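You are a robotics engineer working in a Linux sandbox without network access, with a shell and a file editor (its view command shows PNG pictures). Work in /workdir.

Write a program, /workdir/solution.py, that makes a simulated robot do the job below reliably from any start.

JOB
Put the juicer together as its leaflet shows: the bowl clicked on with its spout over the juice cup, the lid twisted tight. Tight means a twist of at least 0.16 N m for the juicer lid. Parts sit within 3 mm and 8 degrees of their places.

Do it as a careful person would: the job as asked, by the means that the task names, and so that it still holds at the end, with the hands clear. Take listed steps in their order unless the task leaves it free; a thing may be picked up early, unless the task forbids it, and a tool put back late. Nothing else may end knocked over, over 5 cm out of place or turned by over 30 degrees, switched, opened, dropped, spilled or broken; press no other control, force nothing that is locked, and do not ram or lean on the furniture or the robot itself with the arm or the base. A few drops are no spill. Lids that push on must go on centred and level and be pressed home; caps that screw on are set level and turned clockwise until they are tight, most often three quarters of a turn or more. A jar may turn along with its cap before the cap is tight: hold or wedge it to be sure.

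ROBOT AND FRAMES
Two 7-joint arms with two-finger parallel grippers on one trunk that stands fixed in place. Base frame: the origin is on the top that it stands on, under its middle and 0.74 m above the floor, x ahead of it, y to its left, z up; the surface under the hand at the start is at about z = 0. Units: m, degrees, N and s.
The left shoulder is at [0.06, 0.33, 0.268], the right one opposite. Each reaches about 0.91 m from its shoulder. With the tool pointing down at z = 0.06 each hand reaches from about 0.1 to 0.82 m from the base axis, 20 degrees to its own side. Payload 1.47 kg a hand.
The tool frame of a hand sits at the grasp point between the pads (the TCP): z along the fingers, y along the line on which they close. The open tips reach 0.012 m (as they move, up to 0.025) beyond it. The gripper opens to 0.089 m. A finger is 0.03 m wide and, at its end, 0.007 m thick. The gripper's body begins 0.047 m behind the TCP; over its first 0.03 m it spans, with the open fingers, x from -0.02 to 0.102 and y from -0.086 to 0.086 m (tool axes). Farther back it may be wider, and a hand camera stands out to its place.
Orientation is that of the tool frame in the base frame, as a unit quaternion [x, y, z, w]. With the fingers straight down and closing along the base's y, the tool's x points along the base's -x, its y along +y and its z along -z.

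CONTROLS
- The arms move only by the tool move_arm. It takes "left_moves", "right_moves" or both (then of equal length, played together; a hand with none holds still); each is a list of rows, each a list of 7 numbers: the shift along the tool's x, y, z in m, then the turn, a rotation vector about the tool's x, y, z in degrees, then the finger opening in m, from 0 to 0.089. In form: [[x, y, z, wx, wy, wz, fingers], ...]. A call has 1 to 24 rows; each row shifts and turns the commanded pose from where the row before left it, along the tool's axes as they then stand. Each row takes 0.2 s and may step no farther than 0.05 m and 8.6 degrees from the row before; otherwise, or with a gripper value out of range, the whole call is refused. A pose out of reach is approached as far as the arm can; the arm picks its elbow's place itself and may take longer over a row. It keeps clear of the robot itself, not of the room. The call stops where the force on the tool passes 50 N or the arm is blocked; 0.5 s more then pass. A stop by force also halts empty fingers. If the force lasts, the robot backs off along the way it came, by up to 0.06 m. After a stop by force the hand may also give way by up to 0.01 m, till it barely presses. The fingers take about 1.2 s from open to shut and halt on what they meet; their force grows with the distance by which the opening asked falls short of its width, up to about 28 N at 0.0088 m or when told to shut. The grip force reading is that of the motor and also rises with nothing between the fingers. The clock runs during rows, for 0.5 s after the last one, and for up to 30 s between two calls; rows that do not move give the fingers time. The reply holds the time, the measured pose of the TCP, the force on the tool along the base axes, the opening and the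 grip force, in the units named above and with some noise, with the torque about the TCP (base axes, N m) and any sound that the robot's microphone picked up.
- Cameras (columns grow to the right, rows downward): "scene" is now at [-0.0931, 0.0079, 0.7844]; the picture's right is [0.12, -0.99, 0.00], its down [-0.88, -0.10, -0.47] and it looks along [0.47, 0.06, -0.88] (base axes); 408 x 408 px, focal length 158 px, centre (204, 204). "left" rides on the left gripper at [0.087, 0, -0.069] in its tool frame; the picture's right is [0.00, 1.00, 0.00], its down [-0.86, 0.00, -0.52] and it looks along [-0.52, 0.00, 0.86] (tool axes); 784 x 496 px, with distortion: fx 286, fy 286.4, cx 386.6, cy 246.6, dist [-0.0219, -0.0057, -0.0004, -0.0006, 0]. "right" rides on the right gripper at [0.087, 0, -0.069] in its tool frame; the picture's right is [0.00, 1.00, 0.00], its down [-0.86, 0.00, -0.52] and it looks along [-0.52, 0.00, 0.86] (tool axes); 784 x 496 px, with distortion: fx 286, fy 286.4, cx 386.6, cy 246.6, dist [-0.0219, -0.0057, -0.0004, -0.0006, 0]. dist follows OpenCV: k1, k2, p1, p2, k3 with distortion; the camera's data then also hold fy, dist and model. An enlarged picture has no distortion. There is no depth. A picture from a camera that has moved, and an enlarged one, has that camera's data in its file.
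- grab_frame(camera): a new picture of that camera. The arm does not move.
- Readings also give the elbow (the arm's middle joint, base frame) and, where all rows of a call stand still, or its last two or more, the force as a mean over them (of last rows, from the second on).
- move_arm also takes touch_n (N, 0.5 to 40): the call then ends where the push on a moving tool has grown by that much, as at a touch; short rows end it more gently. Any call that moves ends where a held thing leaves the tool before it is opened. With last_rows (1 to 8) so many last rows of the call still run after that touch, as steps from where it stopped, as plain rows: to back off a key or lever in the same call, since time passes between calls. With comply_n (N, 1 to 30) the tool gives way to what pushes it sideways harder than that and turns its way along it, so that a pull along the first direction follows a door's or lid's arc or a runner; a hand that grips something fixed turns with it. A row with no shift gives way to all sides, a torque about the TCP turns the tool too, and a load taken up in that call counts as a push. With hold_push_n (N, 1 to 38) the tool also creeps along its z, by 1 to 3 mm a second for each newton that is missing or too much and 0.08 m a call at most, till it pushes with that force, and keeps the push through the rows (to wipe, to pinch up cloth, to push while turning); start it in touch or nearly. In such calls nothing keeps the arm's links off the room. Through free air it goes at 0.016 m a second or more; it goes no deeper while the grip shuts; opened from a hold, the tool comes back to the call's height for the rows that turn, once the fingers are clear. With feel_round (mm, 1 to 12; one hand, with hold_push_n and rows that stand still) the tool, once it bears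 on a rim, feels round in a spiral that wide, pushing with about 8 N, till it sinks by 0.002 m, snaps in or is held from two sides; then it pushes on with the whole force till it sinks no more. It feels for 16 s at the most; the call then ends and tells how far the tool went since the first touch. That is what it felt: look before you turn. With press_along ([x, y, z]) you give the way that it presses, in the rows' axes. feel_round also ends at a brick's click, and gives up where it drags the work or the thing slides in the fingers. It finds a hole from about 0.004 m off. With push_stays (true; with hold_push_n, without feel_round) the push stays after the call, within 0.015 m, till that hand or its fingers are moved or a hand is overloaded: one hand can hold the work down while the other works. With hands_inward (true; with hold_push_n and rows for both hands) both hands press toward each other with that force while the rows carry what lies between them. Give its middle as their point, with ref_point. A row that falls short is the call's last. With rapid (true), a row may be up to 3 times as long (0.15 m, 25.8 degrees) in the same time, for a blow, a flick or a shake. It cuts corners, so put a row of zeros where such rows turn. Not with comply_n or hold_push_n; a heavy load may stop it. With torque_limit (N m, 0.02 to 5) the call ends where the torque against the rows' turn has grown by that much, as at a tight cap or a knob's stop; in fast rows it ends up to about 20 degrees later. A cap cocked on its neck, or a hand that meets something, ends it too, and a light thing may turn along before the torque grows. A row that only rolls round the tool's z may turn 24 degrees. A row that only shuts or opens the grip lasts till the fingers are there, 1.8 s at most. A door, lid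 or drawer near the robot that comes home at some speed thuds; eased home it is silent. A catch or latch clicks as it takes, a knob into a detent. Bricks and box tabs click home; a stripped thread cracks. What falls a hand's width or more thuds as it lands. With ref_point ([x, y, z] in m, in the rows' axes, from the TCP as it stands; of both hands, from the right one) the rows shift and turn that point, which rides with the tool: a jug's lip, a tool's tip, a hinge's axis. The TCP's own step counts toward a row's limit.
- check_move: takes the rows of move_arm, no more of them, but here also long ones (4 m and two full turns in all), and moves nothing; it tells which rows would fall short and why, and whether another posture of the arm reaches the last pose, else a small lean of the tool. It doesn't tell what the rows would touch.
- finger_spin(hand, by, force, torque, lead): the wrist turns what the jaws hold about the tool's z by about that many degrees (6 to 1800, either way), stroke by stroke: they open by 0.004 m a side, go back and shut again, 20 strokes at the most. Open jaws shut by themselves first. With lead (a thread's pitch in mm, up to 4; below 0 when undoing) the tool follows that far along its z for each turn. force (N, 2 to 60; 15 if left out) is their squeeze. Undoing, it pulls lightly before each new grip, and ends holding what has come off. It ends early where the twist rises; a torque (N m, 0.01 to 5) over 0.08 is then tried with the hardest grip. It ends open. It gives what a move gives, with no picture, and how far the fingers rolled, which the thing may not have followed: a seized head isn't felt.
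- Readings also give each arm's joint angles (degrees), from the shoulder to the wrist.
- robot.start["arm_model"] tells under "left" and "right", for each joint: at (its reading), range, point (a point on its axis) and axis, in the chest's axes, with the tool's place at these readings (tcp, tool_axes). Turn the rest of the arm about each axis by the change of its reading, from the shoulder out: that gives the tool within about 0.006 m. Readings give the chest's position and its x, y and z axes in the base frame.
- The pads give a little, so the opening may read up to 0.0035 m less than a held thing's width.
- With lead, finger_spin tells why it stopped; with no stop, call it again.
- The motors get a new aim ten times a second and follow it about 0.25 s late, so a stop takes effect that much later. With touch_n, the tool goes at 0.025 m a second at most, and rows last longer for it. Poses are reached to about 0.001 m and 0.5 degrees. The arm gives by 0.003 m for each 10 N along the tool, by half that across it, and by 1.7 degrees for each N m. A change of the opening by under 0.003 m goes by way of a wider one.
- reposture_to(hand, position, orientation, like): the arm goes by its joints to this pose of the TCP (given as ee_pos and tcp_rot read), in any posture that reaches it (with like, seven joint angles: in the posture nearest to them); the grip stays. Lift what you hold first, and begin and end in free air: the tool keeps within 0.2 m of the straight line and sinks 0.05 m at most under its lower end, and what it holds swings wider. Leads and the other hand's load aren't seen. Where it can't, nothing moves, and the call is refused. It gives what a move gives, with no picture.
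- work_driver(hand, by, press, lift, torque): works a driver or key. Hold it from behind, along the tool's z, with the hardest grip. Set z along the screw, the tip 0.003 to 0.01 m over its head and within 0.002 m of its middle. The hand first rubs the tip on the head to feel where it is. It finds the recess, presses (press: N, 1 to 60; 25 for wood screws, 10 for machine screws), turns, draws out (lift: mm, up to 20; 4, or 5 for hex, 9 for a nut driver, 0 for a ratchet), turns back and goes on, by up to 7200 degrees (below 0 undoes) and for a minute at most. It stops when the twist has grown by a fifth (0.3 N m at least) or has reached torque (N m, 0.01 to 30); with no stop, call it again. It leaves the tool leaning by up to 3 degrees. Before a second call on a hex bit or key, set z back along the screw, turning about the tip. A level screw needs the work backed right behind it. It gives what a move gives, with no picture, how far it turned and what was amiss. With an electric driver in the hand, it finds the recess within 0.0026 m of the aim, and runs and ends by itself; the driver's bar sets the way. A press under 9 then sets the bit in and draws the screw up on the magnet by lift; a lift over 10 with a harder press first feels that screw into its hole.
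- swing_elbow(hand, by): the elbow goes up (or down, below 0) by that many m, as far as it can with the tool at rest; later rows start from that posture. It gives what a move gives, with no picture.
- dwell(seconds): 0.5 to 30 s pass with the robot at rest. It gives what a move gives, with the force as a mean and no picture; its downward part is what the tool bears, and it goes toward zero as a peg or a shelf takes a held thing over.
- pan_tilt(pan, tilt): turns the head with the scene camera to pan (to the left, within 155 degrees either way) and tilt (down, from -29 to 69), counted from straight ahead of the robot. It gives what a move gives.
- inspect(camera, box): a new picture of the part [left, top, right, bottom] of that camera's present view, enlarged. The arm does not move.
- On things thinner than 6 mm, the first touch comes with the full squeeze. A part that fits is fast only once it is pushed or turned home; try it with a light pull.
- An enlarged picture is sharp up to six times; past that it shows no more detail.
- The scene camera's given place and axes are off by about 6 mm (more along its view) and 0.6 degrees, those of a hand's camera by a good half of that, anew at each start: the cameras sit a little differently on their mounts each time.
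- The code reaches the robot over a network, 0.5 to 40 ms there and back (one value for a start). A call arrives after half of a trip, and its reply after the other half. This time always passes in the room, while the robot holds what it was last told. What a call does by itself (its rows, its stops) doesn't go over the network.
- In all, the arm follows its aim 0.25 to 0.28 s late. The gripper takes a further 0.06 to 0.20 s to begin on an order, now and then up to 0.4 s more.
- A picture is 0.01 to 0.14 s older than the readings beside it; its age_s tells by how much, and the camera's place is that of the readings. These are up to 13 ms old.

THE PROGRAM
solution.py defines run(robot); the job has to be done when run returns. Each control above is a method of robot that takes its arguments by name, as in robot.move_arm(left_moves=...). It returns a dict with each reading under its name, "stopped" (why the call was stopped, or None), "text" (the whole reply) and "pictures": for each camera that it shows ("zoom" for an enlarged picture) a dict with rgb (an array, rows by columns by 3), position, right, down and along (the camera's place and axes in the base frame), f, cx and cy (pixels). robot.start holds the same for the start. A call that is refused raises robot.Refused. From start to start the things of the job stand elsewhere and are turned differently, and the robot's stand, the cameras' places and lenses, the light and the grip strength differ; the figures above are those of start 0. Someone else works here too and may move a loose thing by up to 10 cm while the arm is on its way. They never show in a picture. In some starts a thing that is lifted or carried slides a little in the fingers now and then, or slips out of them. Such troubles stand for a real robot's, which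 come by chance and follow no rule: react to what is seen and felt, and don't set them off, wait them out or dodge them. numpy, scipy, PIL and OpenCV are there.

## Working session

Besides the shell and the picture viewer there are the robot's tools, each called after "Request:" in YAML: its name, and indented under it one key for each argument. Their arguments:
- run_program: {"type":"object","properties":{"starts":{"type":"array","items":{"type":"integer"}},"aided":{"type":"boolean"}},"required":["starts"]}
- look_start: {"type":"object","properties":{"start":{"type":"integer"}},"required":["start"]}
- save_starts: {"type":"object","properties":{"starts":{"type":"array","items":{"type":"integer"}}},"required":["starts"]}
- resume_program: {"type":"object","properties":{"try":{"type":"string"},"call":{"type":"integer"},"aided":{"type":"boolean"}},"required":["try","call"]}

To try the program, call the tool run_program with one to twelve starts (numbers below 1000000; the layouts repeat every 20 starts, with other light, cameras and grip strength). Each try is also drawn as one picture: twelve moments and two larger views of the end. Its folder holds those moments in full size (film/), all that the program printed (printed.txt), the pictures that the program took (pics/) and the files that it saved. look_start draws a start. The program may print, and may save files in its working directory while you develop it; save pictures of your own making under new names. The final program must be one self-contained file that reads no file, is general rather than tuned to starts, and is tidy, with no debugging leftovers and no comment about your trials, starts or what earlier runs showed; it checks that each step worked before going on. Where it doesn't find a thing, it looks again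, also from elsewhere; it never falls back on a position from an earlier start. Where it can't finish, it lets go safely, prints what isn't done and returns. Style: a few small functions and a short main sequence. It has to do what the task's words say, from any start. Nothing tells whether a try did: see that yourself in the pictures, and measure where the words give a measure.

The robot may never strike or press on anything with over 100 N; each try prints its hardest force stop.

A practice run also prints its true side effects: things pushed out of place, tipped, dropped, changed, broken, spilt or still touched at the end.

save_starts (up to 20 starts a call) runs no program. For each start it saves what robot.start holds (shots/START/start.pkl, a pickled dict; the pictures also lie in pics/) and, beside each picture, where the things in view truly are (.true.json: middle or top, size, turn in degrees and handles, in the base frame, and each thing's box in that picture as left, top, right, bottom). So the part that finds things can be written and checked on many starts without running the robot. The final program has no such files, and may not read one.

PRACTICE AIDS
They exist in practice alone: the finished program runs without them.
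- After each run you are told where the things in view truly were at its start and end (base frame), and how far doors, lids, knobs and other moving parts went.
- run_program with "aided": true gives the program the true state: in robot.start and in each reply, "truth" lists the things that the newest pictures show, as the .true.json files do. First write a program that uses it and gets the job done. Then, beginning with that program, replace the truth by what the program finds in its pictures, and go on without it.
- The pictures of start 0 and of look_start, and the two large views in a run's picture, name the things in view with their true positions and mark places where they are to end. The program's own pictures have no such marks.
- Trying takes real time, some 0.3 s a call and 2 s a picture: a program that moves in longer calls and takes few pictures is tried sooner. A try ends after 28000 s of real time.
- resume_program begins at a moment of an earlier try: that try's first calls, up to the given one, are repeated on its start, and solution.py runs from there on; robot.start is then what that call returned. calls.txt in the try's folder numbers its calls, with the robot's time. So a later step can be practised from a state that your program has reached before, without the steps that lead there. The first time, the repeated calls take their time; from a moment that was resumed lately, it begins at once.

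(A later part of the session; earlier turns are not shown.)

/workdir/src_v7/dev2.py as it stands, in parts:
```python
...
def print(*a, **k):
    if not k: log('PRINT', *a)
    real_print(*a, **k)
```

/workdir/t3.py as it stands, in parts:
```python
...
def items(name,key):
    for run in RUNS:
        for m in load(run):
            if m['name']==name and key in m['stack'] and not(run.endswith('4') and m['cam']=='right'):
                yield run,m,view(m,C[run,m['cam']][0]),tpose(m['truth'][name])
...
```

Request:
run_program:
  starts: [260,261,262,263,264,265,266,267,268,269]

```text
start 260: the program ran to its end; ended at 550 s after 350 calls; force stops 0; side effects: none; picture: runs/054_start260/film.png
truly, at the start (base frame, m): juicer base middle [0.271, -0.068, 0.066], turned -114.0 degrees; wiper cage middle [0.26, 0.393, 0.042], turned 152.0 degrees; juicer sieve middle [0.412, -0.4, 0.043], turned -85.0 degrees; auger middle [0.219, -0.237, 0.043], turned 93.0 degrees; pusher middle [0.202, 0.509, 0.042], turned 73.0 degrees; juice cup middle [0.282, 0.111, 0.033], turned 53.0 degrees; juicing bowl middle [0.378, -0.281, 0.047], turned -85.0 degrees; juicer lid middle [0.403, 0.35, 0.041], turned -90.0 degrees; juicer leaflet middle [0.496, 0.05, 0.133], turned -90.0 degrees; right juicer tray middle [0.306, -0.333, 0.006], turned -85.0 degrees; left juicer tray middle [0.308, 0.415, 0.006], turned -90.0 degrees
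truly, at the end (base frame, m): juicer base middle [0.271, -0.068, 0.066], turned -114.0 degrees; wiper cage middle [0.303, -0.083, 0.142], turned 79.0 degrees; juicer sieve middle [0.303, -0.082, 0.143], turned -38.0 degrees; auger middle [0.304, -0.082, 0.143], turned -136.0 degrees; pusher middle [0.303, -0.083, 0.226], turned -21.0 degrees; juice cup middle [0.213, -0.041, 0.042], turned 104.0 degrees; juicing bowl middle [0.274, -0.09, 0.143], turned -116.0 degrees; juicer lid middle [0.304, -0.083, 0.211], turned 101.0 degrees; right juicer tray middle [0.306, -0.333, 0.006], turned -85.0 degrees; left juicer tray middle [0.308, 0.415, 0.006], turned -90.0 degrees
the juice cup is not where it was; trying again
the juice cup is in place
the juicing bowl is in place
the wiper cage is in place
the juicer sieve is in place
the auger has left the fingers; trying again
the auger is in place
the juicer lid is in place
the pusher has left the fingers; trying again
the pusher is in place

start 261: the program ran to its end; ended at 448 s after 262 calls; force stops 0; side effects: none; picture: runs/054_start261/film.png
truly, at the start (base frame, m): juicer base middle [0.241, 0.175, 0.066], turned -31.0 degrees; wiper cage middle [0.366, 0.589, 0.042], turned -90.0 degrees; juicer sieve middle [0.445, -0.305, 0.043], turned -89.0 degrees; auger middle [0.177, -0.004, 0.039], turned -122.0 degrees; pusher middle [0.168, 0.494, 0.042], turned 107.0 degrees; juice cup middle [0.244, 0.601, 0.037], turned -9.0 degrees; juicing bowl middle [0.419, -0.184, 0.047], turned -89.0 degrees; juicer lid middle [0.362, 0.459, 0.041], turned -90.0 degrees; juicer leaflet middle [0.5, 0.139, 0.133], turned -90.0 degrees; right juicer tray middle [0.344, -0.232, 0.006], turned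 -89.0 degrees
truly, at the end (base frame, m): juicer base middle [0.241, 0.175, 0.066], turned -31.0 degrees; wiper cage middle [0.259, 0.207, 0.142], turned -171.0 degrees; juicer sieve middle [0.259, 0.207, 0.143], turned -24.0 degrees; auger middle [0.26, 0.207, 0.143], turned -84.0 degrees; pusher middle [0.26, 0.208, 0.226], turned 6.0 degrees; juice cup middle [0.209, 0.12, 0.042], turned -62.0 degrees; juicing bowl middle [0.264, 0.176, 0.143], turned -31.0 degrees; juicer lid middle [0.26, 0.207, 0.211], turned 157.0 degrees; right juicer tray middle [0.344, -0.232, 0.006], turned -89.0 degrees
the juice cup is in place
the juicing bowl is in place
the wiper cage is in place
the juicer sieve is in place
the auger is in place
the juicer lid is in place
the pusher is in place

start 262: the program ran to its end; ended at 457 s after 277 calls; force stops 0; side effects: none; picture: runs/054_start262/film.png
truly, at the start (base frame, m): juicer base middle [0.315, 0.224, 0.066], turned 123.0 degrees; wiper cage middle [0.406, 0.594, 0.042], turned -17.0 degrees; juicer sieve middle [0.272, -0.3, 0.043], turned -91.0 degrees; auger middle [0.437, -0.142, 0.043], turned 87.0 degrees; pusher middle [0.301, 0.402, 0.042], turned 17.0 degrees; juice cup middle [0.244, 0.545, 0.037], turned 152.0 degrees; juicing bowl middle [0.257, -0.136, 0.047], turned 166.0 degrees; juicer lid middle [0.453, 0.45, 0.041], turned -90.0 degrees; juicer leaflet middle [0.546, 0.15, 0.133], turned -90.0 degrees; right juicer tray middle [0.358, -0.215, 0.006], turned -90.0 degrees; left juicer tray middle [0.358, 0.515, 0.006], turned -90.0 degrees
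truly, at the end (base frame, m): juicer base middle [0.315, 0.224, 0.066], turned 123.0 degrees; wiper cage middle [0.283, 0.204, 0.142], turned -89.0 degrees; juicer sieve middle [0.282, 0.203, 0.143], turned -34.0 degrees; auger middle [0.284, 0.204, 0.143], turned 139.0 degrees; pusher middle [0.284, 0.204, 0.225], turned -28.0 degrees; juice cup middle [0.368, 0.26, 0.042], turned 120.0 degrees; juicing bowl middle [0.294, 0.233, 0.143], turned 123.0 degrees; juicer lid middle [0.284, 0.204, 0.21], turned 103.0 degrees; left juicer tray middle [0.358, 0.515, 0.006], turned -90.0 degrees; right juicer tray middle [0.358, -0.215, 0.006], turned -90.0 degrees
the juice cup is in place
the juicing bowl is in place
the wiper cage is in place
the juicer sieve is in place
the auger is in place
the juicer lid is in place
the pusher is in place

start 263: the program ran to its end; ended at 499 s after 301 calls; force stops 0; side effects: none; picture: runs/054_start263/film.png
truly, at the start (base frame, m): juicer base middle [0.293, 0.168, 0.066], turned -153.0 degrees; wiper cage middle [0.455, 0.528, 0.042], turned -92.0 degrees; juicer sieve middle [0.481, -0.365, 0.043], turned 144.0 degrees; auger middle [0.287, -0.423, 0.039], turned 135.0 degrees; pusher middle [0.268, 0.383, 0.042], turned 41.0 degrees; juice cup middle [0.324, 0.491, 0.037], turned 58.0 degrees; juicing bowl middle [0.321, -0.175, 0.047], turned 112.0 degrees; juicer lid middle [0.445, 0.399, 0.041], turned -92.0 degrees; juicer leaflet middle [0.546, 0.1, 0.133], turned -90.0 degrees; right juicer tray middle [0.358, -0.265, 0.006], turned -90.0 degrees
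truly, at the end (base frame, m): juicer base middle [0.293, 0.168, 0.066], turned -154.0 degrees; wiper cage middle [0.309, 0.134, 0.142], turned -151.0 degrees; juicer sieve middle [0.31, 0.133, 0.143], turned -134.0 degrees; auger middle [0.309, 0.135, 0.143], turned 112.0 degrees; pusher middle [0.309, 0.135, 0.225], turned -3.0 degrees; juice cup middle [0.264, 0.224, 0.042], turned -48.0 degrees; juicing bowl middle [0.281, 0.149, 0.143], turned -155.0 degrees; juicer lid middle [0.309, 0.135, 0.21], turned 101.0 degrees; left juicer tray middle [0.352, 0.467, 0.006], turned -92.0 degrees; right juicer tray middle [0.358, -0.265, 0.006], turned -90.0 degrees
the juice cup is in place
the juicing bowl has left the fingers; trying again
the juicing bowl is in place
the wiper cage is in place
the juicer sieve has left the fingers; trying again
the juicer sieve is in place
the auger is in place
the juicer lid is in place
the pusher is in place

start 264: the program ran to its end; ended at 523 s after 327 calls; force stops 0; side effects: none; picture: runs/054_start264/film.png
truly, at the start (base frame, m): juicer base middle [0.307, 0.217, 0.066], turned -104.0 degrees; wiper cage middle [0.466, 0.528, 0.042], turned -90.0 degrees; juicer sieve middle [0.441, -0.284, 0.043], turned -94.0 degrees; auger middle [0.295, -0.354, 0.043], turned 15.0 degrees; pusher middle [0.555, 0.559, 0.038], turned -174.0 degrees; juice cup middle [0.352, 0.389, 0.037], turned -127.0 degrees; juicing bowl middle [0.23, -0.004, 0.043], turned -141.0 degrees; juicer lid middle [0.461, 0.398, 0.041], turned -90.0 degrees; juicer leaflet middle [0.546, 0.1, 0.133], turned -90.0 degrees; left juicer tray middle [0.366, 0.463, 0.006], turned -90.0 degrees; right juicer tray middle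 [0.352, -0.287, 0.006], turned -84.0 degrees
truly, at the end (base frame, m): juicer base middle [0.307, 0.217, 0.066], turned -104.0 degrees; wiper cage middle [0.343, 0.208, 0.142], turned -152.0 degrees; juicer sieve middle [0.343, 0.208, 0.143], turned -39.0 degrees; pusher middle [0.341, 0.207, 0.226], turned -104.0 degrees; juice cup middle [0.246, 0.233, 0.042], turned 157.0 degrees; juicing bowl middle [0.314, 0.195, 0.143], turned -103.0 degrees; juicer lid middle [0.342, 0.208, 0.211], turned -151.0 degrees; left juicer tray middle [0.366, 0.463, 0.006], turned -90.0 degrees; right juicer tray middle [0.352, -0.287, 0.006], turned -84.0 degrees
the fingers did not close on the juice cup; trying again
the juice cup is in place
the juicing bowl is in place
the wiper cage is in place
the juicer sieve is in place
the auger is in place
the juicer lid has left the fingers; trying again
the juicer lid is in place
the pusher is in place

start 265: the program ran to its end; ended at 451 s after 273 calls; force stops 0; side effects: none; picture: runs/054_start265/film.png
truly, at the start (base frame, m): juicer base middle [0.294, 0.204, 0.066], turned -116.0 degrees; wiper cage middle [0.408, 0.548, 0.042], turned -23.0 degrees; juicer sieve middle [0.498, -0.208, 0.043], turned -46.0 degrees; auger middle [0.327, -0.303, 0.043], turned -45.0 degrees; pusher middle [0.276, 0.513, 0.042], turned -20.0 degrees; juice cup middle [0.245, 0.382, 0.037], turned 120.0 degrees; juicing bowl middle [0.292, -0.082, 0.045], turned -30.0 degrees; juicer lid middle [0.453, 0.4, 0.041], turned -90.0 degrees; juicer leaflet middle [0.546, 0.1, 0.133], turned -90.0 degrees; right juicer tray middle [0.37, -0.268, 0.006], turned -89.0 degrees; left juicer tray middle [0.358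, 0.465, 0.006], turned -90.0 degrees
truly, at the end (base frame, m): juicer base middle [0.294, 0.204, 0.066], turned -116.0 degrees; wiper cage middle [0.327, 0.188, 0.142], turned -92.0 degrees; juicer sieve middle [0.328, 0.187, 0.143], turned 8.0 degrees; auger middle [0.326, 0.188, 0.143], turned -61.0 degrees; pusher middle [0.327, 0.188, 0.226], turned -83.0 degrees; juice cup middle [0.237, 0.232, 0.042], turned 54.0 degrees; juicing bowl middle [0.297, 0.181, 0.143], turned -115.0 degrees; juicer lid middle [0.327, 0.188, 0.211], turned 115.0 degrees; right juicer tray middle [0.369, -0.268, 0.006], turned -88.0 degrees; left juicer tray middle [0.358, 0.465, 0.006], turned -90.0 degrees
the juice cup is in place
the juicing bowl is in place
the wiper cage has left the fingers; trying again
the wiper cage is in place
the juicer sieve is in place
the auger is in place
the juicer lid is in place
the pusher is in place

start 266: the program ran to its end; ended at 437 s after 254 calls; force stops 0; side effects: none; picture: runs/054_start266/film.png
truly, at the start (base frame, m): juicer base middle [0.25, 0.025, 0.066], turned -118.0 degrees; wiper cage middle [0.458, 0.5, 0.042], turned -90.0 degrees; juicer sieve middle [0.461, -0.4, 0.043], turned -83.0 degrees; auger middle [0.17, -0.148, 0.039], turned -14.0 degrees; pusher middle [0.563, 0.466, 0.038], turned -20.0 degrees; juice cup middle [0.381, 0.392, 0.037], turned 38.0 degrees; juicing bowl middle [0.247, -0.337, 0.047], turned -119.0 degrees; juicer lid middle [0.325, 0.239, 0.037], turned -142.0 degrees; juicer leaflet middle [0.55, 0.065, 0.133], turned -90.0 degrees; right juicer tray middle [0.353, -0.337, 0.006], turned -83.0 degrees
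truly, at the end (base frame, m): juicer base middle [0.25, 0.025, 0.066], turned -118.0 degrees; wiper cage middle [0.281, 0.007, 0.142], turned -176.0 degrees; juicer sieve middle [0.28, 0.007, 0.143], turned -11.0 degrees; auger middle [0.281, 0.007, 0.143], turned -54.0 degrees; pusher middle [0.282, 0.007, 0.226], turned 147.0 degrees; juice cup middle [0.195, 0.055, 0.042], turned -20.0 degrees; juicing bowl middle [0.252, 0.002, 0.143], turned -118.0 degrees; juicer lid middle [0.282, 0.007, 0.211], turned 139.0 degrees; left juicer tray middle [0.358, 0.435, 0.006], turned -90.0 degrees; right juicer tray middle [0.353, -0.337, 0.006], turned -83.0 degrees
the juice cup is in place
the juicing bowl is in place
the wiper cage is in place
the juicer sieve is in place
the auger is in place
the juicer lid is in place
the pusher is in place

start 267: the program ran to its end; ended at 488 s after 277 calls; force stops 0; side effects: none; picture: runs/054_start267/film.png
truly, at the start (base frame, m): juicer base middle [0.191, 0.107, 0.066], turned 49.0 degrees; wiper cage middle [0.426, 0.498, 0.042], turned -13.0 degrees; juicer sieve middle [0.32, -0.427, 0.043], turned -67.0 degrees; auger middle [0.541, -0.304, 0.039], turned 115.0 degrees; pusher middle [0.24, 0.446, 0.042], turned -105.0 degrees; juice cup middle [0.267, 0.346, 0.037], turned -104.0 degrees; juicing bowl middle [0.293, -0.25, 0.047], turned -165.0 degrees; juicer lid middle [0.408, 0.35, 0.041], turned -90.0 degrees; juicer leaflet middle [0.496, 0.05, 0.133], turned -90.0 degrees; right juicer tray middle [0.35, -0.33, 0.006], turned -95.0 degrees; left juicer tray middle [0.313, 0.415, 0.006], turned -90.0 degrees
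truly, at the end (base frame, m): juicer base middle [0.191, 0.107, 0.066], turned 49.0 degrees; wiper cage middle [0.164, 0.131, 0.142], turned -92.0 degrees; juicer sieve middle [0.164, 0.131, 0.143], turned -90.0 degrees; auger middle [0.163, 0.131, 0.143], turned -48.0 degrees; pusher middle [0.163, 0.131, 0.225], turned 171.0 degrees; juice cup middle [0.24, 0.066, 0.042], turned -120.0 degrees; juicing bowl middle [0.194, 0.13, 0.143], turned 50.0 degrees; juicer lid middle [0.163, 0.131, 0.21], turned 82.0 degrees; right juicer tray middle [0.35, -0.33, 0.006], turned -95.0 degrees; left juicer tray middle [0.314, 0.416, 0.006], turned -90.0 degrees
the juice cup is in place
the juicing bowl is in place
the wiper cage is in place
the juicer sieve is in place
the auger is in place
the juicer lid is in place
the pusher is in place

start 268: the program ran to its end; ended at 519 s after 304 calls; force stops 0; side effects: none; picture: runs/054_start268/film.png
truly, at the start (base frame, m): juicer base middle [0.296, 0.085, 0.066], turned -35.0 degrees; wiper cage middle [0.457, 0.487, 0.042], turned -88.0 degrees; juicer sieve middle [0.307, -0.114, 0.039], turned -148.0 degrees; auger middle [0.295, -0.307, 0.043], turned 80.0 degrees; pusher middle [0.259, 0.512, 0.042], turned 145.0 degrees; juice cup middle [0.349, 0.466, 0.037], turned -171.0 degrees; juicing bowl middle [0.485, -0.3, 0.047], turned 6.0 degrees; juicer lid middle [0.455, 0.357, 0.041], turned -88.0 degrees; juicer leaflet middle [0.546, 0.05, 0.133], turned -90.0 degrees; left juicer tray middle [0.359, 0.419, 0.006], turned -88.0 degrees; right juicer tray middle [0.382, -0.315, 0.006], turned -90.0 degrees; blue striped towel middle [0.462, 0.691, 0.029], its own corners [[0.472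, 0.744, 0.005], [0.425, 0.61, 0.005], [0.479, 0.654, 0.047], [0.537, 0.791, 0.014]], 21% lying open
truly, at the end (base frame, m): juicer base middle [0.296, 0.085, 0.066], turned -35.0 degrees; wiper cage middle [0.316, 0.115, 0.142], turned -150.0 degrees; juicer sieve middle [0.316, 0.115, 0.143], turned -134.0 degrees; pusher middle [0.317, 0.115, 0.225], turned -180.0 degrees; juice cup middle [0.259, 0.033, 0.042], turned 67.0 degrees; juicing bowl middle [0.319, 0.085, 0.143], turned -34.0 degrees; juicer lid middle [0.317, 0.115, 0.21], turned 123.0 degrees; right juicer tray middle [0.382, -0.315, 0.006], turned -90.0 degrees; left juicer tray middle [0.359, 0.419, 0.006], turned -88.0 degrees
the juice cup is in place
the juicing bowl is in place
the wiper cage is in place
the juicer sieve is in place
the auger is in place
the juicer lid is in place
the pusher is in place

start 269: the program ran to its end; ended at 451 s after 256 calls; force stops 0; side effects: none; picture: runs/054_start269/film.png
truly, at the start (base frame, m): juicer base middle [0.299, 0.154, 0.066], turned 134.0 degrees; wiper cage middle [0.476, 0.528, 0.042], turned -90.0 degrees; juicer sieve middle [0.413, -0.362, 0.043], turned -70.0 degrees; auger middle [0.28, -0.352, 0.043], turned -79.0 degrees; pusher middle [0.348, 0.359, 0.042], turned 34.0 degrees; juice cup middle [0.304, 0.541, 0.037], turned 179.0 degrees; juicing bowl middle [0.325, -0.212, 0.047], turned -89.0 degrees; juicer lid middle [0.472, 0.398, 0.041], turned -90.0 degrees; juicer leaflet middle [0.546, 0.1, 0.133], turned -90.0 degrees; right juicer tray middle [0.358, -0.265, 0.006], turned -90.0 degrees; left juicer tray middle [0.376, 0.463, 0.006], turned -90.0 degrees
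truly, at the end (base frame, m): juicer base middle [0.299, 0.154, 0.066], turned 134.0 degrees; wiper cage middle [0.272, 0.128, 0.142], turned -160.0 degrees; juicer sieve middle [0.271, 0.128, 0.143], turned -5.0 degrees; auger middle [0.273, 0.129, 0.143], turned -44.0 degrees; pusher middle [0.273, 0.128, 0.226], turned -16.0 degrees; juice cup middle [0.345, 0.198, 0.042], turned -84.0 degrees; juicing bowl middle [0.277, 0.159, 0.143], turned 134.0 degrees; juicer lid middle [0.273, 0.129, 0.211], turned 119.0 degrees; left juicer tray middle [0.376, 0.462, 0.006], turned -90.0 degrees; right juicer tray middle [0.358, -0.265, 0.006], turned -90.0 degrees
the juice cup is in place
the juicing bowl is in place
the wiper cage is in place
the juicer sieve is in place
the auger is in place
the juicer lid is in place
the pusher is in place
```

```bash
cd /workdir && ls runs/054_start260 && ls runs/054_start260/film | head -20 && cmp solution.py final_v2.py && echo same
```

```text
calls.txt
film
film.png
pics
printed.txt
solution.py
00_0s.png
01_28s.png
02_54s.png
03_91s.png
04_126s.png
05_159s.png
06_197s.png
07_243s.png
08_306s.png
09_361s.png
10_448s.png
11_550s.png
same
```

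View /workdir/runs/054_start264/film.png

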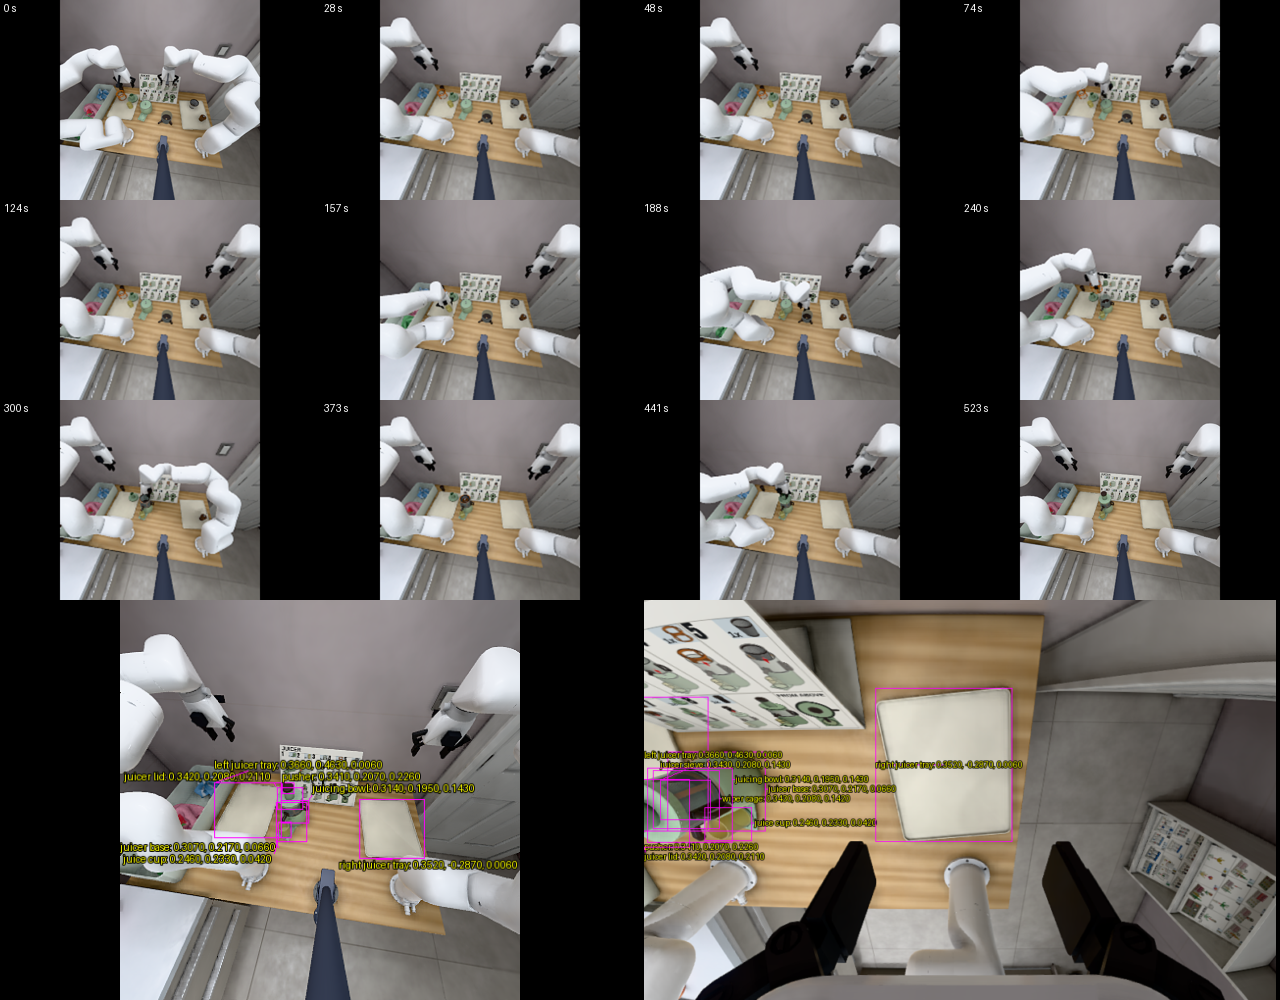

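```bash
cd /workdir && cat > /tmp/meas.py <<'E'
import numpy as np
D={
260:((.271,-.068,-114),(.213,-.041),(.274,-.09,-116),[(.303,-.083),(.303,-.082),(.304,-.082),(.303,-.083),(.304,-.083)]),
261:((.241,.175,-31),(.209,.12),(.264,.176,-31),[(.259,.207),(.259,.207),(.26,.207),(.26,.208),(.26,.207)]),
262:((.315,.224,123),(.368,.26),(.294,.233,123),[(.283,.204),(.282,.203),(.284,.204),(.284,.204),(.284,.204)]),
263:((.293,.168,-154),(.264,.224),(.281,.149,-155),[(.309,.134),(.31,.133),(.309,.135),(.309,.135),(.309,.135)]),
264:((.307,.217,-104),(.246,.233),(.314,.195,-103),[(.343,.208),(.343,.208),(.341,.207),(.342,.208)]),
265:((.294,.204,-116),(.237,.232),(.297,.181,-115),[(.327,.188),(.328,.187),(.326,.188),(.327,.188),(.327,.188)]),
266:((.25,.025,-118),(.195,.055),(.252,.002,-118),[(.281,.007),(.28,.007),(.281,.007),(.282,.007),(.282,.007)]),
267:((.191,.107,49),(.24,.066),(.194,.13,50),[(.164,.131),(.164,.131),(.163,.131),(.163,.131),(.163,.131)]),
268:((.296,.085,-35),(.259,.033),(.319,.085,-34),[(.316,.115),(.316,.115),(.317,.115),(.317,.115)]),
269:((.299,.154,134),(.345,.198),(.277,.159,134),[(.272,.128),(.271,.128),(.273,.129),(.273,.128),(.273,.129)]),
}
def loc(b,p):
    a=np.radians(b[2]);d=np.array(p[:2])-b[:2]
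    return 1000*np.array([d[0]*np.cos(a)+d[1]*np.sin(a),-d[0]*np.sin(a)+d[1]*np.cos(a)])
ax=np.mean([loc(v[0],p) for v in D.values() for p in v[3]],0)
print('axis',ax.round(1))
for k,(b,c,w,ps) in D.items():
    print(k,'cup',loc(b,c).round(1),'bowl',loc(b,w).round(1),w[2]-b[2],'max off',max(np.linalg.norm(loc(b,p)-ax) for p in ps).round(1))
E
python3 /tmp/meas.py
grep -n "CUP_\|^CUP" solution.py | head
python3 - <<'E'
from PIL import Image, ImageDraw
import glob
W=Image.new('RGB',(5*400,2*400))
for i,s in enumerate(range(260,270)):
    f=sorted(glob.glob(f'/workdir/runs/054_start{s}/film/*.png'))[-1]
    im=Image.open(f).convert('RGB'); w,h=im.size
    im=im.crop((int(w*.15),int(h*.25),int(w*.85),int(h*.85))).resize((400,400),Image.LANCZOS)
    ImageDraw.Draw(im).text((5,5),str(s),fill='yellow')
    W.paste(im,((i%5)*400,(i//5)*400))
W.save('/workdir/ends_054.png'); print(w,h)
E
for s in $(seq 260 269); do echo -n "$s: "; grep -c . runs/054_start$s/calls.txt; done | tr '\n' ' '; head -3 runs/054_start260/calls.txt | cut -c1-200
```

```text
axis [ 0.1 36.7]
260 cup [ -1.1 -64. ] bowl [18.9 11.7] -2 max off 1.8
261 cup [  0.9 -63.6] bowl [19.2 12.7] 0 max off 1.6
262 cup [  1.3 -64.1] bowl [19.  12.7] 0 max off 2.5
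263 cup [  1.5 -63. ] bowl [19.1 11.8] -1 max off 2.2
264 cup [ -0.8 -63.1] bowl [19.7 12.1] 1 max off 1.8
265 cup [ -0.2 -63.5] bowl [19.4 12.8] 1 max off 1.4
266 cup [ -0.7 -62.6] bowl [19.4 12.6] 0 max off 2.4
267 cup [  1.2 -63.9] bowl [19.3 12.8] 1 max off 0.6
268 cup [ -0.5 -63.8] bowl [18.8 13.2] 1 max off 1.2
269 cup [ -0.3 -63.7] bowl [18.9 12.4] 0 max off 1.7
149:CUP, BOWL, CAGE, SIEVE = "juice cup", "juicing bowl", "wiper cage", "juicer sieve"
640 400
260: 350 261: 262 262: 277 263: 301 264: 327 265: 273 266: 254 267: 277 268: 304 269: 256 1 1.3 s move_arm
2 2.2 s move_arm
3 3.3 s pan_tilt
```

View /workdir/ends_054.png

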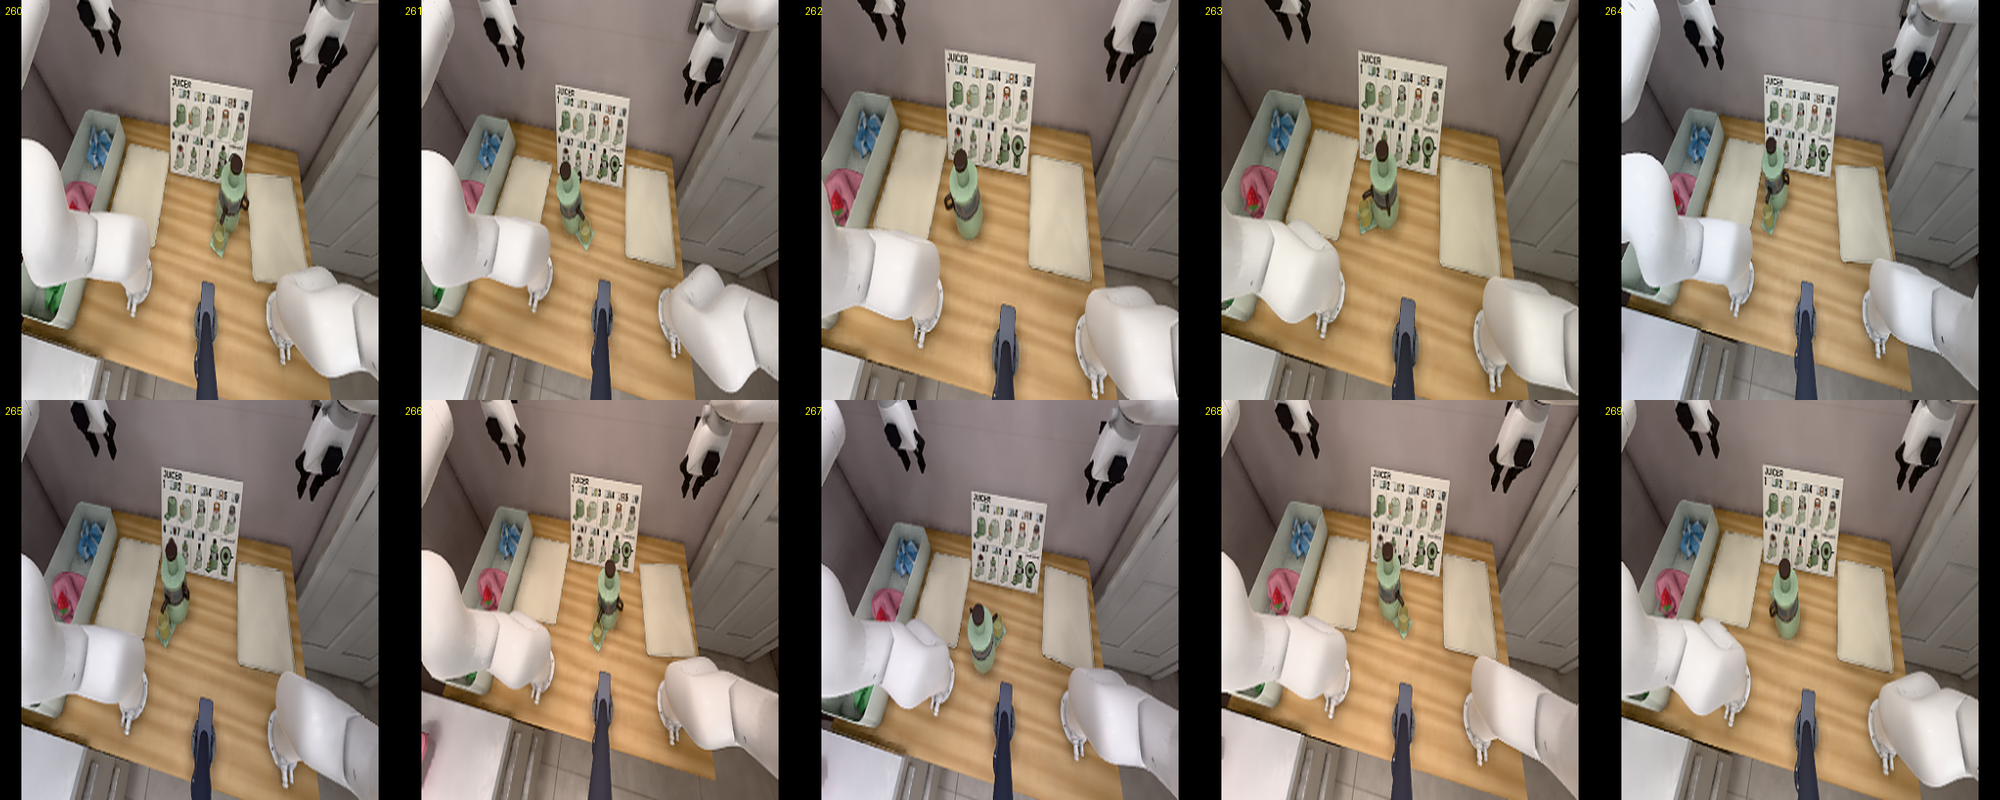

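Request:
run_program:
  starts: [270,271,272,273,274,275,276,277,278,279]

```text
start 270: the program ran to its end; ended at 517 s after 302 calls; force stops 0; side effects: none; picture: runs/055_start270/film.png
truly, at the start (base frame, m): juicer base middle [0.238, 0.068, 0.066], turned 152.0 degrees; wiper cage middle [0.362, 0.596, 0.042], turned -176.0 degrees; juicer sieve middle [0.449, -0.309, 0.043], turned -88.0 degrees; auger middle [0.249, -0.14, 0.043], turned 171.0 degrees; pusher middle [0.326, 0.312, 0.038], turned -142.0 degrees; juice cup middle [0.23, 0.256, 0.033], turned -131.0 degrees; juicing bowl middle [0.421, -0.189, 0.047], turned -88.0 degrees; juicer lid middle [0.373, 0.456, 0.041], turned -88.0 degrees; juicer leaflet middle [0.492, 0.146, 0.133], turned -90.0 degrees; right juicer tray middle [0.347, -0.237, 0.006], turned -88.0 degrees
truly, at the end (base frame, m): juicer base middle [0.238, 0.068, 0.066], turned 152.0 degrees; wiper cage middle [0.22, 0.035, 0.142], turned 79.0 degrees; juicer sieve middle [0.22, 0.035, 0.143], turned -21.0 degrees; auger middle [0.221, 0.036, 0.143], turned -163.0 degrees; pusher middle [0.222, 0.035, 0.225], turned -159.0 degrees; juice cup middle [0.268, 0.123, 0.042], turned 14.0 degrees; juicing bowl middle [0.216, 0.066, 0.143], turned 151.0 degrees; juicer lid middle [0.221, 0.035, 0.21], turned 147.0 degrees; right juicer tray middle [0.347, -0.237, 0.006], turned -88.0 degrees; left juicer tray middle [0.276, 0.518, 0.006], turned -88.0 degrees
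the juice cup is in place
the juicing bowl cannot be made out in the fingers; trying again
the juicing bowl lies otherwise than it seemed; trying again
the juicing bowl is in place
the wiper cage is in place
the juicer sieve is in place
the auger is in place
the juicer lid is in place
the pusher is in place

start 271: the program ran to its end; ended at 451 s after 266 calls; force stops 0; side effects: none; picture: runs/055_start271/film.png
truly, at the start (base frame, m): juicer base middle [0.256, 0.061, 0.066], turned -56.0 degrees; wiper cage middle [0.348, 0.549, 0.042], turned 0.0 degrees; juicer sieve middle [0.555, -0.372, 0.039], turned 137.0 degrees; auger middle [0.292, -0.224, 0.043], turned 148.0 degrees; pusher middle [0.297, 0.37, 0.042], turned 84.0 degrees; juice cup middle [0.283, 0.276, 0.033], turned 77.0 degrees; juicing bowl middle [0.434, -0.219, 0.047], turned -90.0 degrees; juicer lid middle [0.453, 0.4, 0.041], turned -90.0 degrees; juicer leaflet middle [0.546, 0.1, 0.133], turned -90.0 degrees; right juicer tray middle [0.358, -0.265, 0.006], turned -90.0 degrees; left juicer tray middle [0.358, 0.465, 0.006], turned -90.0 degrees
truly, at the end (base frame, m): juicer base middle [0.256, 0.061, 0.066], turned -56.0 degrees; wiper cage middle [0.285, 0.082, 0.142], turned -85.0 degrees; juicer sieve middle [0.284, 0.082, 0.143], turned -176.0 degrees; auger middle [0.286, 0.081, 0.143], turned -176.0 degrees; pusher middle [0.286, 0.083, 0.225], turned 29.0 degrees; juice cup middle [0.203, 0.025, 0.042], turned -3.0 degrees; juicing bowl middle [0.276, 0.053, 0.143], turned -57.0 degrees; juicer lid middle [0.286, 0.082, 0.21], turned 99.0 degrees; right juicer tray middle [0.358, -0.265, 0.006], turned -90.0 degrees; left juicer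 tray middle [0.358, 0.465, 0.006], turned -90.0 degrees
the juice cup is in place
the juicing bowl is in place
the wiper cage is in place
the juicer sieve is in place
the auger is in place
the juicer lid is in place
the pusher is in place

start 272: the program ran to its end; ended at 464 s after 276 calls; force stops 0; side effects: none; picture: runs/055_start272/film.png
truly, at the start (base frame, m): juicer base middle [0.293, 0.13, 0.066], turned 161.0 degrees; wiper cage middle [0.458, 0.53, 0.042], turned -90.0 degrees; juicer sieve middle [0.485, -0.278, 0.043], turned 114.0 degrees; auger middle [0.322, -0.326, 0.043], turned 78.0 degrees; pusher middle [0.403, 0.29, 0.038], turned 164.0 degrees; juice cup middle [0.346, 0.377, 0.037], turned -73.0 degrees; juicing bowl middle [0.283, -0.167, 0.047], turned 170.0 degrees; juicer lid middle [0.453, 0.4, 0.041], turned -90.0 degrees; right juicer tray middle [0.352, -0.278, 0.006], turned -95.0 degrees; juicer leaflet middle [0.546, 0.1, 0.133], turned -90.0 degrees
truly, at the end (base frame, m): juicer base middle [0.293, 0.13, 0.066], turned 161.0 degrees; wiper cage middle [0.281, 0.096, 0.142], turned -167.0 degrees; juicer sieve middle [0.28, 0.096, 0.143], turned 168.0 degrees; auger middle [0.281, 0.095, 0.143], turned 50.0 degrees; pusher middle [0.282, 0.095, 0.225], turned 124.0 degrees; juice cup middle [0.314, 0.191, 0.042], turned 18.0 degrees; juicing bowl middle [0.271, 0.125, 0.143], turned 161.0 degrees; juicer lid middle [0.281, 0.096, 0.21], turned 107.0 degrees; right juicer tray middle [0.352, -0.278, 0.006], turned -95.0 degrees; left juicer tray middle [0.358, 0.465, 0.006], turned -90.0 degrees
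the juice cup is in place
the juicing bowl is in place
the wiper cage is in place
the juicer sieve is in place
the auger is in place
the juicer lid is in place
the pusher is in place

start 273: the program ran to its end; ended at 472 s after 276 calls; force stops 0; side effects: none; picture: runs/055_start273/film.png
truly, at the start (base frame, m): juicer base middle [0.247, 0.011, 0.066], turned 128.0 degrees; wiper cage middle [0.458, 0.53, 0.042], turned -90.0 degrees; juicer sieve middle [0.248, -0.356, 0.043], turned 32.0 degrees; auger middle [0.302, -0.254, 0.043], turned 92.0 degrees; pusher middle [0.277, 0.18, 0.038], turned 85.0 degrees; juice cup middle [0.333, 0.295, 0.033], turned -41.0 degrees; juicing bowl middle [0.45, -0.283, 0.047], turned -20.0 degrees; juicer lid middle [0.453, 0.4, 0.041], turned -90.0 degrees; juicer leaflet middle [0.546, 0.1, 0.133], turned -90.0 degrees; right juicer tray middle [0.359, -0.274, 0.006], turned -89.0 degrees
truly, at the end (base frame, m): juicer base middle [0.247, 0.011, 0.066], turned 128.0 degrees; wiper cage middle [0.218, -0.012, 0.142], turned 170.0 degrees; juicer sieve middle [0.217, -0.012, 0.143], turned 125.0 degrees; auger middle [0.219, -0.011, 0.143], turned 109.0 degrees; pusher middle [0.217, -0.011, 0.226], turned 58.0 degrees; juice cup middle [0.298, 0.051, 0.042], turned 57.0 degrees; juicing bowl middle [0.226, 0.019, 0.143], turned 128.0 degrees; juicer lid middle [0.218, -0.011, 0.211], turned 88.0 degrees; left juicer tray middle [0.358, 0.465, 0.006], turned -90.0 degrees; right juicer tray middle [0.359, -0.274, 0.006], turned -89.0 degrees
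the juice cup is in place
the juicing bowl is in place
the wiper cage is in place
the juicer sieve is in place
the fingers did not close on the auger; trying again
the auger is in place
the juicer lid is in place
the pusher is in place

start 274: the program ran to its end; ended at 454 s after 264 calls; force stops 0; side effects: none; picture: runs/055_start274/film.png
truly, at the start (base frame, m): juicer base middle [0.212, -0.012, 0.066], turned 5.0 degrees; wiper cage middle [0.418, 0.479, 0.042], turned -90.0 degrees; juicer sieve middle [0.446, -0.371, 0.043], turned 41.0 degrees; auger middle [0.218, -0.373, 0.043], turned 54.0 degrees; pusher middle [0.209, 0.396, 0.042], turned 142.0 degrees; juice cup middle [0.345, 0.056, 0.033], turned 102.0 degrees; juicing bowl middle [0.293, -0.24, 0.047], turned 95.0 degrees; juicer lid middle [0.236, 0.185, 0.037], turned -171.0 degrees; juicer leaflet middle [0.496, 0.05, 0.133], turned -90.0 degrees; right juicer tray middle [0.323, -0.326, 0.006], turned -93.0 degrees
truly, at the end (base frame, m): juicer base middle [0.212, -0.012, 0.066], turned 5.0 degrees; wiper cage middle [0.208, 0.025, 0.142], turned -177.0 degrees; juicer sieve middle [0.208, 0.026, 0.143], turned 109.0 degrees; auger middle [0.209, 0.025, 0.143], turned 76.0 degrees; pusher middle [0.209, 0.024, 0.225], turned 49.0 degrees; juice cup middle [0.218, -0.074, 0.042], turned 22.0 degrees; juicing bowl middle [0.23, 0.002, 0.143], turned 6.0 degrees; juicer lid middle [0.209, 0.024, 0.21], turned 118.0 degrees; right juicer tray middle [0.323, -0.326, 0.006], turned -93.0 degrees; left juicer tray middle [0.308, 0.415, 0.006], turned -90.0 degrees
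the juice cup is in place
the juicing bowl is in place
the wiper cage is in place
the juicer sieve is in place
the auger is in place
the juicer lid is in place
the pusher is in place

start 275: the program ran to its end; ended at 581 s after 365 calls; force stops 0; side effects: none; picture: runs/055_start275/film.png
truly, at the start (base frame, m): juicer base middle [0.246, 0.135, 0.066], turned -70.0 degrees; wiper cage middle [0.194, 0.511, 0.042], turned -101.0 degrees; juicer sieve middle [0.205, -0.36, 0.043], turned -126.0 degrees; auger middle [0.255, -0.039, 0.039], turned -125.0 degrees; pusher middle [0.34, 0.528, 0.042], turned -73.0 degrees; juice cup middle [0.249, 0.377, 0.037], turned -128.0 degrees; juicing bowl middle [0.256, -0.175, 0.047], turned 86.0 degrees; juicer lid middle [0.385, 0.389, 0.041], turned -88.0 degrees; juicer leaflet middle [0.496, 0.1, 0.133], turned -90.0 degrees; right juicer tray middle [0.308, -0.265, 0.006], turned -90.0 degrees; left juicer tray middle [0.308, 0.465, 0.006], turned -90.0 degrees
truly, at the end (base frame, m): juicer base middle [0.246, 0.135, 0.066], turned -70.0 degrees; wiper cage middle [0.28, 0.147, 0.142], turned 165.0 degrees; juicer sieve middle [0.279, 0.147, 0.143], turned -176.0 degrees; auger middle [0.28, 0.148, 0.143], turned 26.0 degrees; pusher middle [0.279, 0.147, 0.226], turned -42.0 degrees; juice cup middle [0.185, 0.114, 0.042], turned 95.0 degrees; juicing bowl middle [0.263, 0.121, 0.143], turned -71.0 degrees; juicer lid middle [0.28, 0.147, 0.211], turned 106.0 degrees; left juicer tray middle [0.307, 0.465, 0.006], turned -90.0 degrees; right juicer tray middle [0.308, -0.265, 0.006], turned -90.0 degrees
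the fingers did not close on the juice cup; trying again
the juice cup is in place
the juicing bowl is in place
the wiper cage is in place
the juicer sieve is in place
the auger has left the fingers; trying again
the auger needs another grip; trying again
the auger is in place
the juicer lid is in place
the pusher is in place

start 276: the program ran to its end; ended at 528 s after 309 calls; force stops 0; side effects: none; picture: runs/055_start276/film.png
truly, at the start (base frame, m): juicer base middle [0.303, 0.102, 0.066], turned -117.0 degrees; wiper cage middle [0.454, 0.55, 0.042], turned -78.0 degrees; juicer sieve middle [0.28, -0.336, 0.043], turned 91.0 degrees; auger middle [0.577, -0.225, 0.039], turned -156.0 degrees; pusher middle [0.251, 0.56, 0.042], turned 38.0 degrees; juice cup middle [0.572, 0.385, 0.033], turned 22.0 degrees; juicing bowl middle [0.284, -0.175, 0.047], turned -169.0 degrees; juicer lid middle [0.395, 0.398, 0.041], turned -77.0 degrees; juicer leaflet middle [0.546, 0.1, 0.133], turned -90.0 degrees; right juicer tray middle [0.358, -0.265, 0.006], turned -90.0 degrees; left juicer tray middle [0.343, 0.472, 0.006], turned -91.0 degrees
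truly, at the end (base frame, m): juicer base middle [0.303, 0.102, 0.066], turned -117.0 degrees; wiper cage middle [0.334, 0.084, 0.142], turned -154.0 degrees; juicer sieve middle [0.335, 0.084, 0.143], turned 150.0 degrees; auger middle [0.336, 0.085, 0.143], turned 121.0 degrees; pusher middle [0.335, 0.084, 0.226], turned 64.0 degrees; juice cup middle [0.246, 0.131, 0.042], turned 80.0 degrees; juicing bowl middle [0.305, 0.079, 0.143], turned -117.0 degrees; juicer lid middle [0.335, 0.085, 0.211], turned -171.0 degrees; right juicer tray middle [0.358, -0.265, 0.006], turned -90.0 degrees; left juicer tray middle [0.343, 0.472, 0.006], turned -91.0 degrees
the juice cup is in place
the juicing bowl is in place
the wiper cage is in place
the juicer sieve is in place
the auger is in place
the juicer lid has left the fingers; trying again
the juicer lid is in place
the pusher is in place

start 277: the program ran to its end; ended at 535 s after 325 calls; force stops 0; side effects: none; picture: runs/055_start277/film.png
truly, at the start (base frame, m): juicer base middle [0.245, 0.06, 0.066], turned 123.0 degrees; wiper cage middle [0.44, 0.539, 0.042], turned -90.0 degrees; juicer sieve middle [0.483, -0.312, 0.043], turned -99.0 degrees; auger middle [0.243, -0.433, 0.039], turned -168.0 degrees; pusher middle [0.598, 0.443, 0.038], turned 99.0 degrees; juice cup middle [0.285, 0.41, 0.037], turned -14.0 degrees; juicing bowl middle [0.262, -0.228, 0.047], turned -12.0 degrees; juicer lid middle [0.436, 0.409, 0.041], turned -90.0 degrees; right juicer tray middle [0.358, -0.265, 0.006], turned -90.0 degrees; juicer leaflet middle [0.546, 0.1, 0.133], turned -90.0 degrees
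truly, at the end (base frame, m): juicer base middle [0.245, 0.06, 0.066], turned 123.0 degrees; wiper cage middle [0.213, 0.04, 0.142], turned -178.0 degrees; juicer sieve middle [0.213, 0.039, 0.143], turned -35.0 degrees; auger middle [0.213, 0.04, 0.143], turned 165.0 degrees; pusher middle [0.214, 0.039, 0.226], turned -39.0 degrees; juice cup middle [0.299, 0.095, 0.042], turned -16.0 degrees; juicing bowl middle [0.224, 0.069, 0.143], turned 123.0 degrees; juicer lid middle [0.214, 0.04, 0.211], turned 145.0 degrees; right juicer tray middle [0.357, -0.265, 0.006], turned -90.0 degrees; left juicer tray middle [0.341, 0.473, 0.006], turned -90.0 degrees
the juice cup is in place
the juicing bowl is in place
the wiper cage is in place
the fingers did not close on the juicer sieve; trying again
the juicer sieve is in place
the auger is in place
the juicer lid is in place
the pusher needs another grip; trying again
the pusher is in place

start 278: the program ran to its end; ended at 469 s after 268 calls; force stops 0; side effects: none; picture: runs/055_start278/film.png
truly, at the start (base frame, m): juicer base middle [0.308, 0.036, 0.066], turned -74.0 degrees; wiper cage middle [0.462, 0.439, 0.042], turned -27.0 degrees; juicer sieve middle [0.403, -0.364, 0.043], turned 130.0 degrees; auger middle [0.293, -0.429, 0.039], turned -169.0 degrees; pusher middle [0.291, 0.547, 0.042], turned -124.0 degrees; juice cup middle [0.309, 0.45, 0.037], turned 57.0 degrees; juicing bowl middle [0.292, -0.169, 0.047], turned 104.0 degrees; juicer lid middle [0.35, 0.262, 0.037], turned -88.0 degrees; juicer leaflet middle [0.546, 0.1, 0.133], turned -90.0 degrees; left juicer tray middle [0.358, 0.465, 0.006], turned -90.0 degrees; right juicer tray middle [0.358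, -0.265, 0.006], turned -90.0 degrees
truly, at the end (base frame, m): juicer base middle [0.308, 0.036, 0.066], turned -74.0 degrees; wiper cage middle [0.342, 0.046, 0.142], turned -96.0 degrees; juicer sieve middle [0.342, 0.046, 0.143], turned -172.0 degrees; pusher middle [0.343, 0.046, 0.225], turned -90.0 degrees; juice cup middle [0.247, 0.017, 0.042], turned -52.0 degrees; juicing bowl middle [0.325, 0.021, 0.143], turned -74.0 degrees; juicer lid middle [0.343, 0.046, 0.21], turned -145.0 degrees; left juicer tray middle [0.358, 0.465, 0.006], turned -90.0 degrees; right juicer tray middle [0.358, -0.265, 0.006], turned -90.0 degrees
the juice cup is in place
the juicing bowl is in place
the wiper cage is in place
the juicer sieve is in place
the auger is in place
the juicer lid is in place
the pusher is in place

start 279: the program ran to its end; ended at 662 s after 414 calls; force stops 0; side effects: none; picture: runs/055_start279/film.png
truly, at the start (base frame, m): juicer base middle [0.298, 0.013, 0.066], turned 21.0 degrees; wiper cage middle [0.345, 0.26, 0.038], turned 1.0 degrees; juicer sieve middle [0.242, -0.19, 0.043], turned 120.0 degrees; auger middle [0.263, -0.316, 0.043], turned -34.0 degrees; pusher middle [0.583, 0.49, 0.038], turned -149.0 degrees; juice cup middle [0.244, 0.47, 0.037], turned -55.0 degrees; juicing bowl middle [0.453, -0.32, 0.047], turned 86.0 degrees; juicer lid middle [0.447, 0.407, 0.041], turned -90.0 degrees; juicer leaflet middle [0.546, 0.1, 0.133], turned -90.0 degrees; right juicer tray middle [0.325, -0.269, 0.006], turned -89.0 degrees; left juicer tray middle [0.353, 0.473, 0.006], turned -90.0 degrees
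truly, at the end (base frame, m): juicer base middle [0.3, 0.011, 0.066], turned 24.0 degrees; wiper cage middle [0.284, 0.045, 0.142], turned -30.0 degrees; juicer sieve middle [0.283, 0.045, 0.143], turned 147.0 degrees; auger middle [0.284, 0.045, 0.143], turned 28.0 degrees; pusher middle [0.284, 0.044, 0.225], turned -61.0 degrees; juice cup middle [0.326, -0.048, 0.042], turned -79.0 degrees; juicing bowl middle [0.312, 0.03, 0.143], turned 24.0 degrees; juicer lid middle [0.285, 0.045, 0.21], turned 101.0 degrees; left juicer tray middle [0.353, 0.473, 0.006], turned -90.0 degrees; right juicer tray middle [0.325, -0.269, 0.006], turned -89.0 degrees
the juice cup is in place
the juicing bowl is in place
the wiper cage is in place
the juicer sieve is in place
the auger is in place
the juicer lid is in place
the pusher has left the fingers; trying again
the fingers met something at the pusher; trying again
the fingers met something at the pusher; trying again
the pusher needs another grip; trying again
the pusher needs another grip; trying again
the pusher is in place
```

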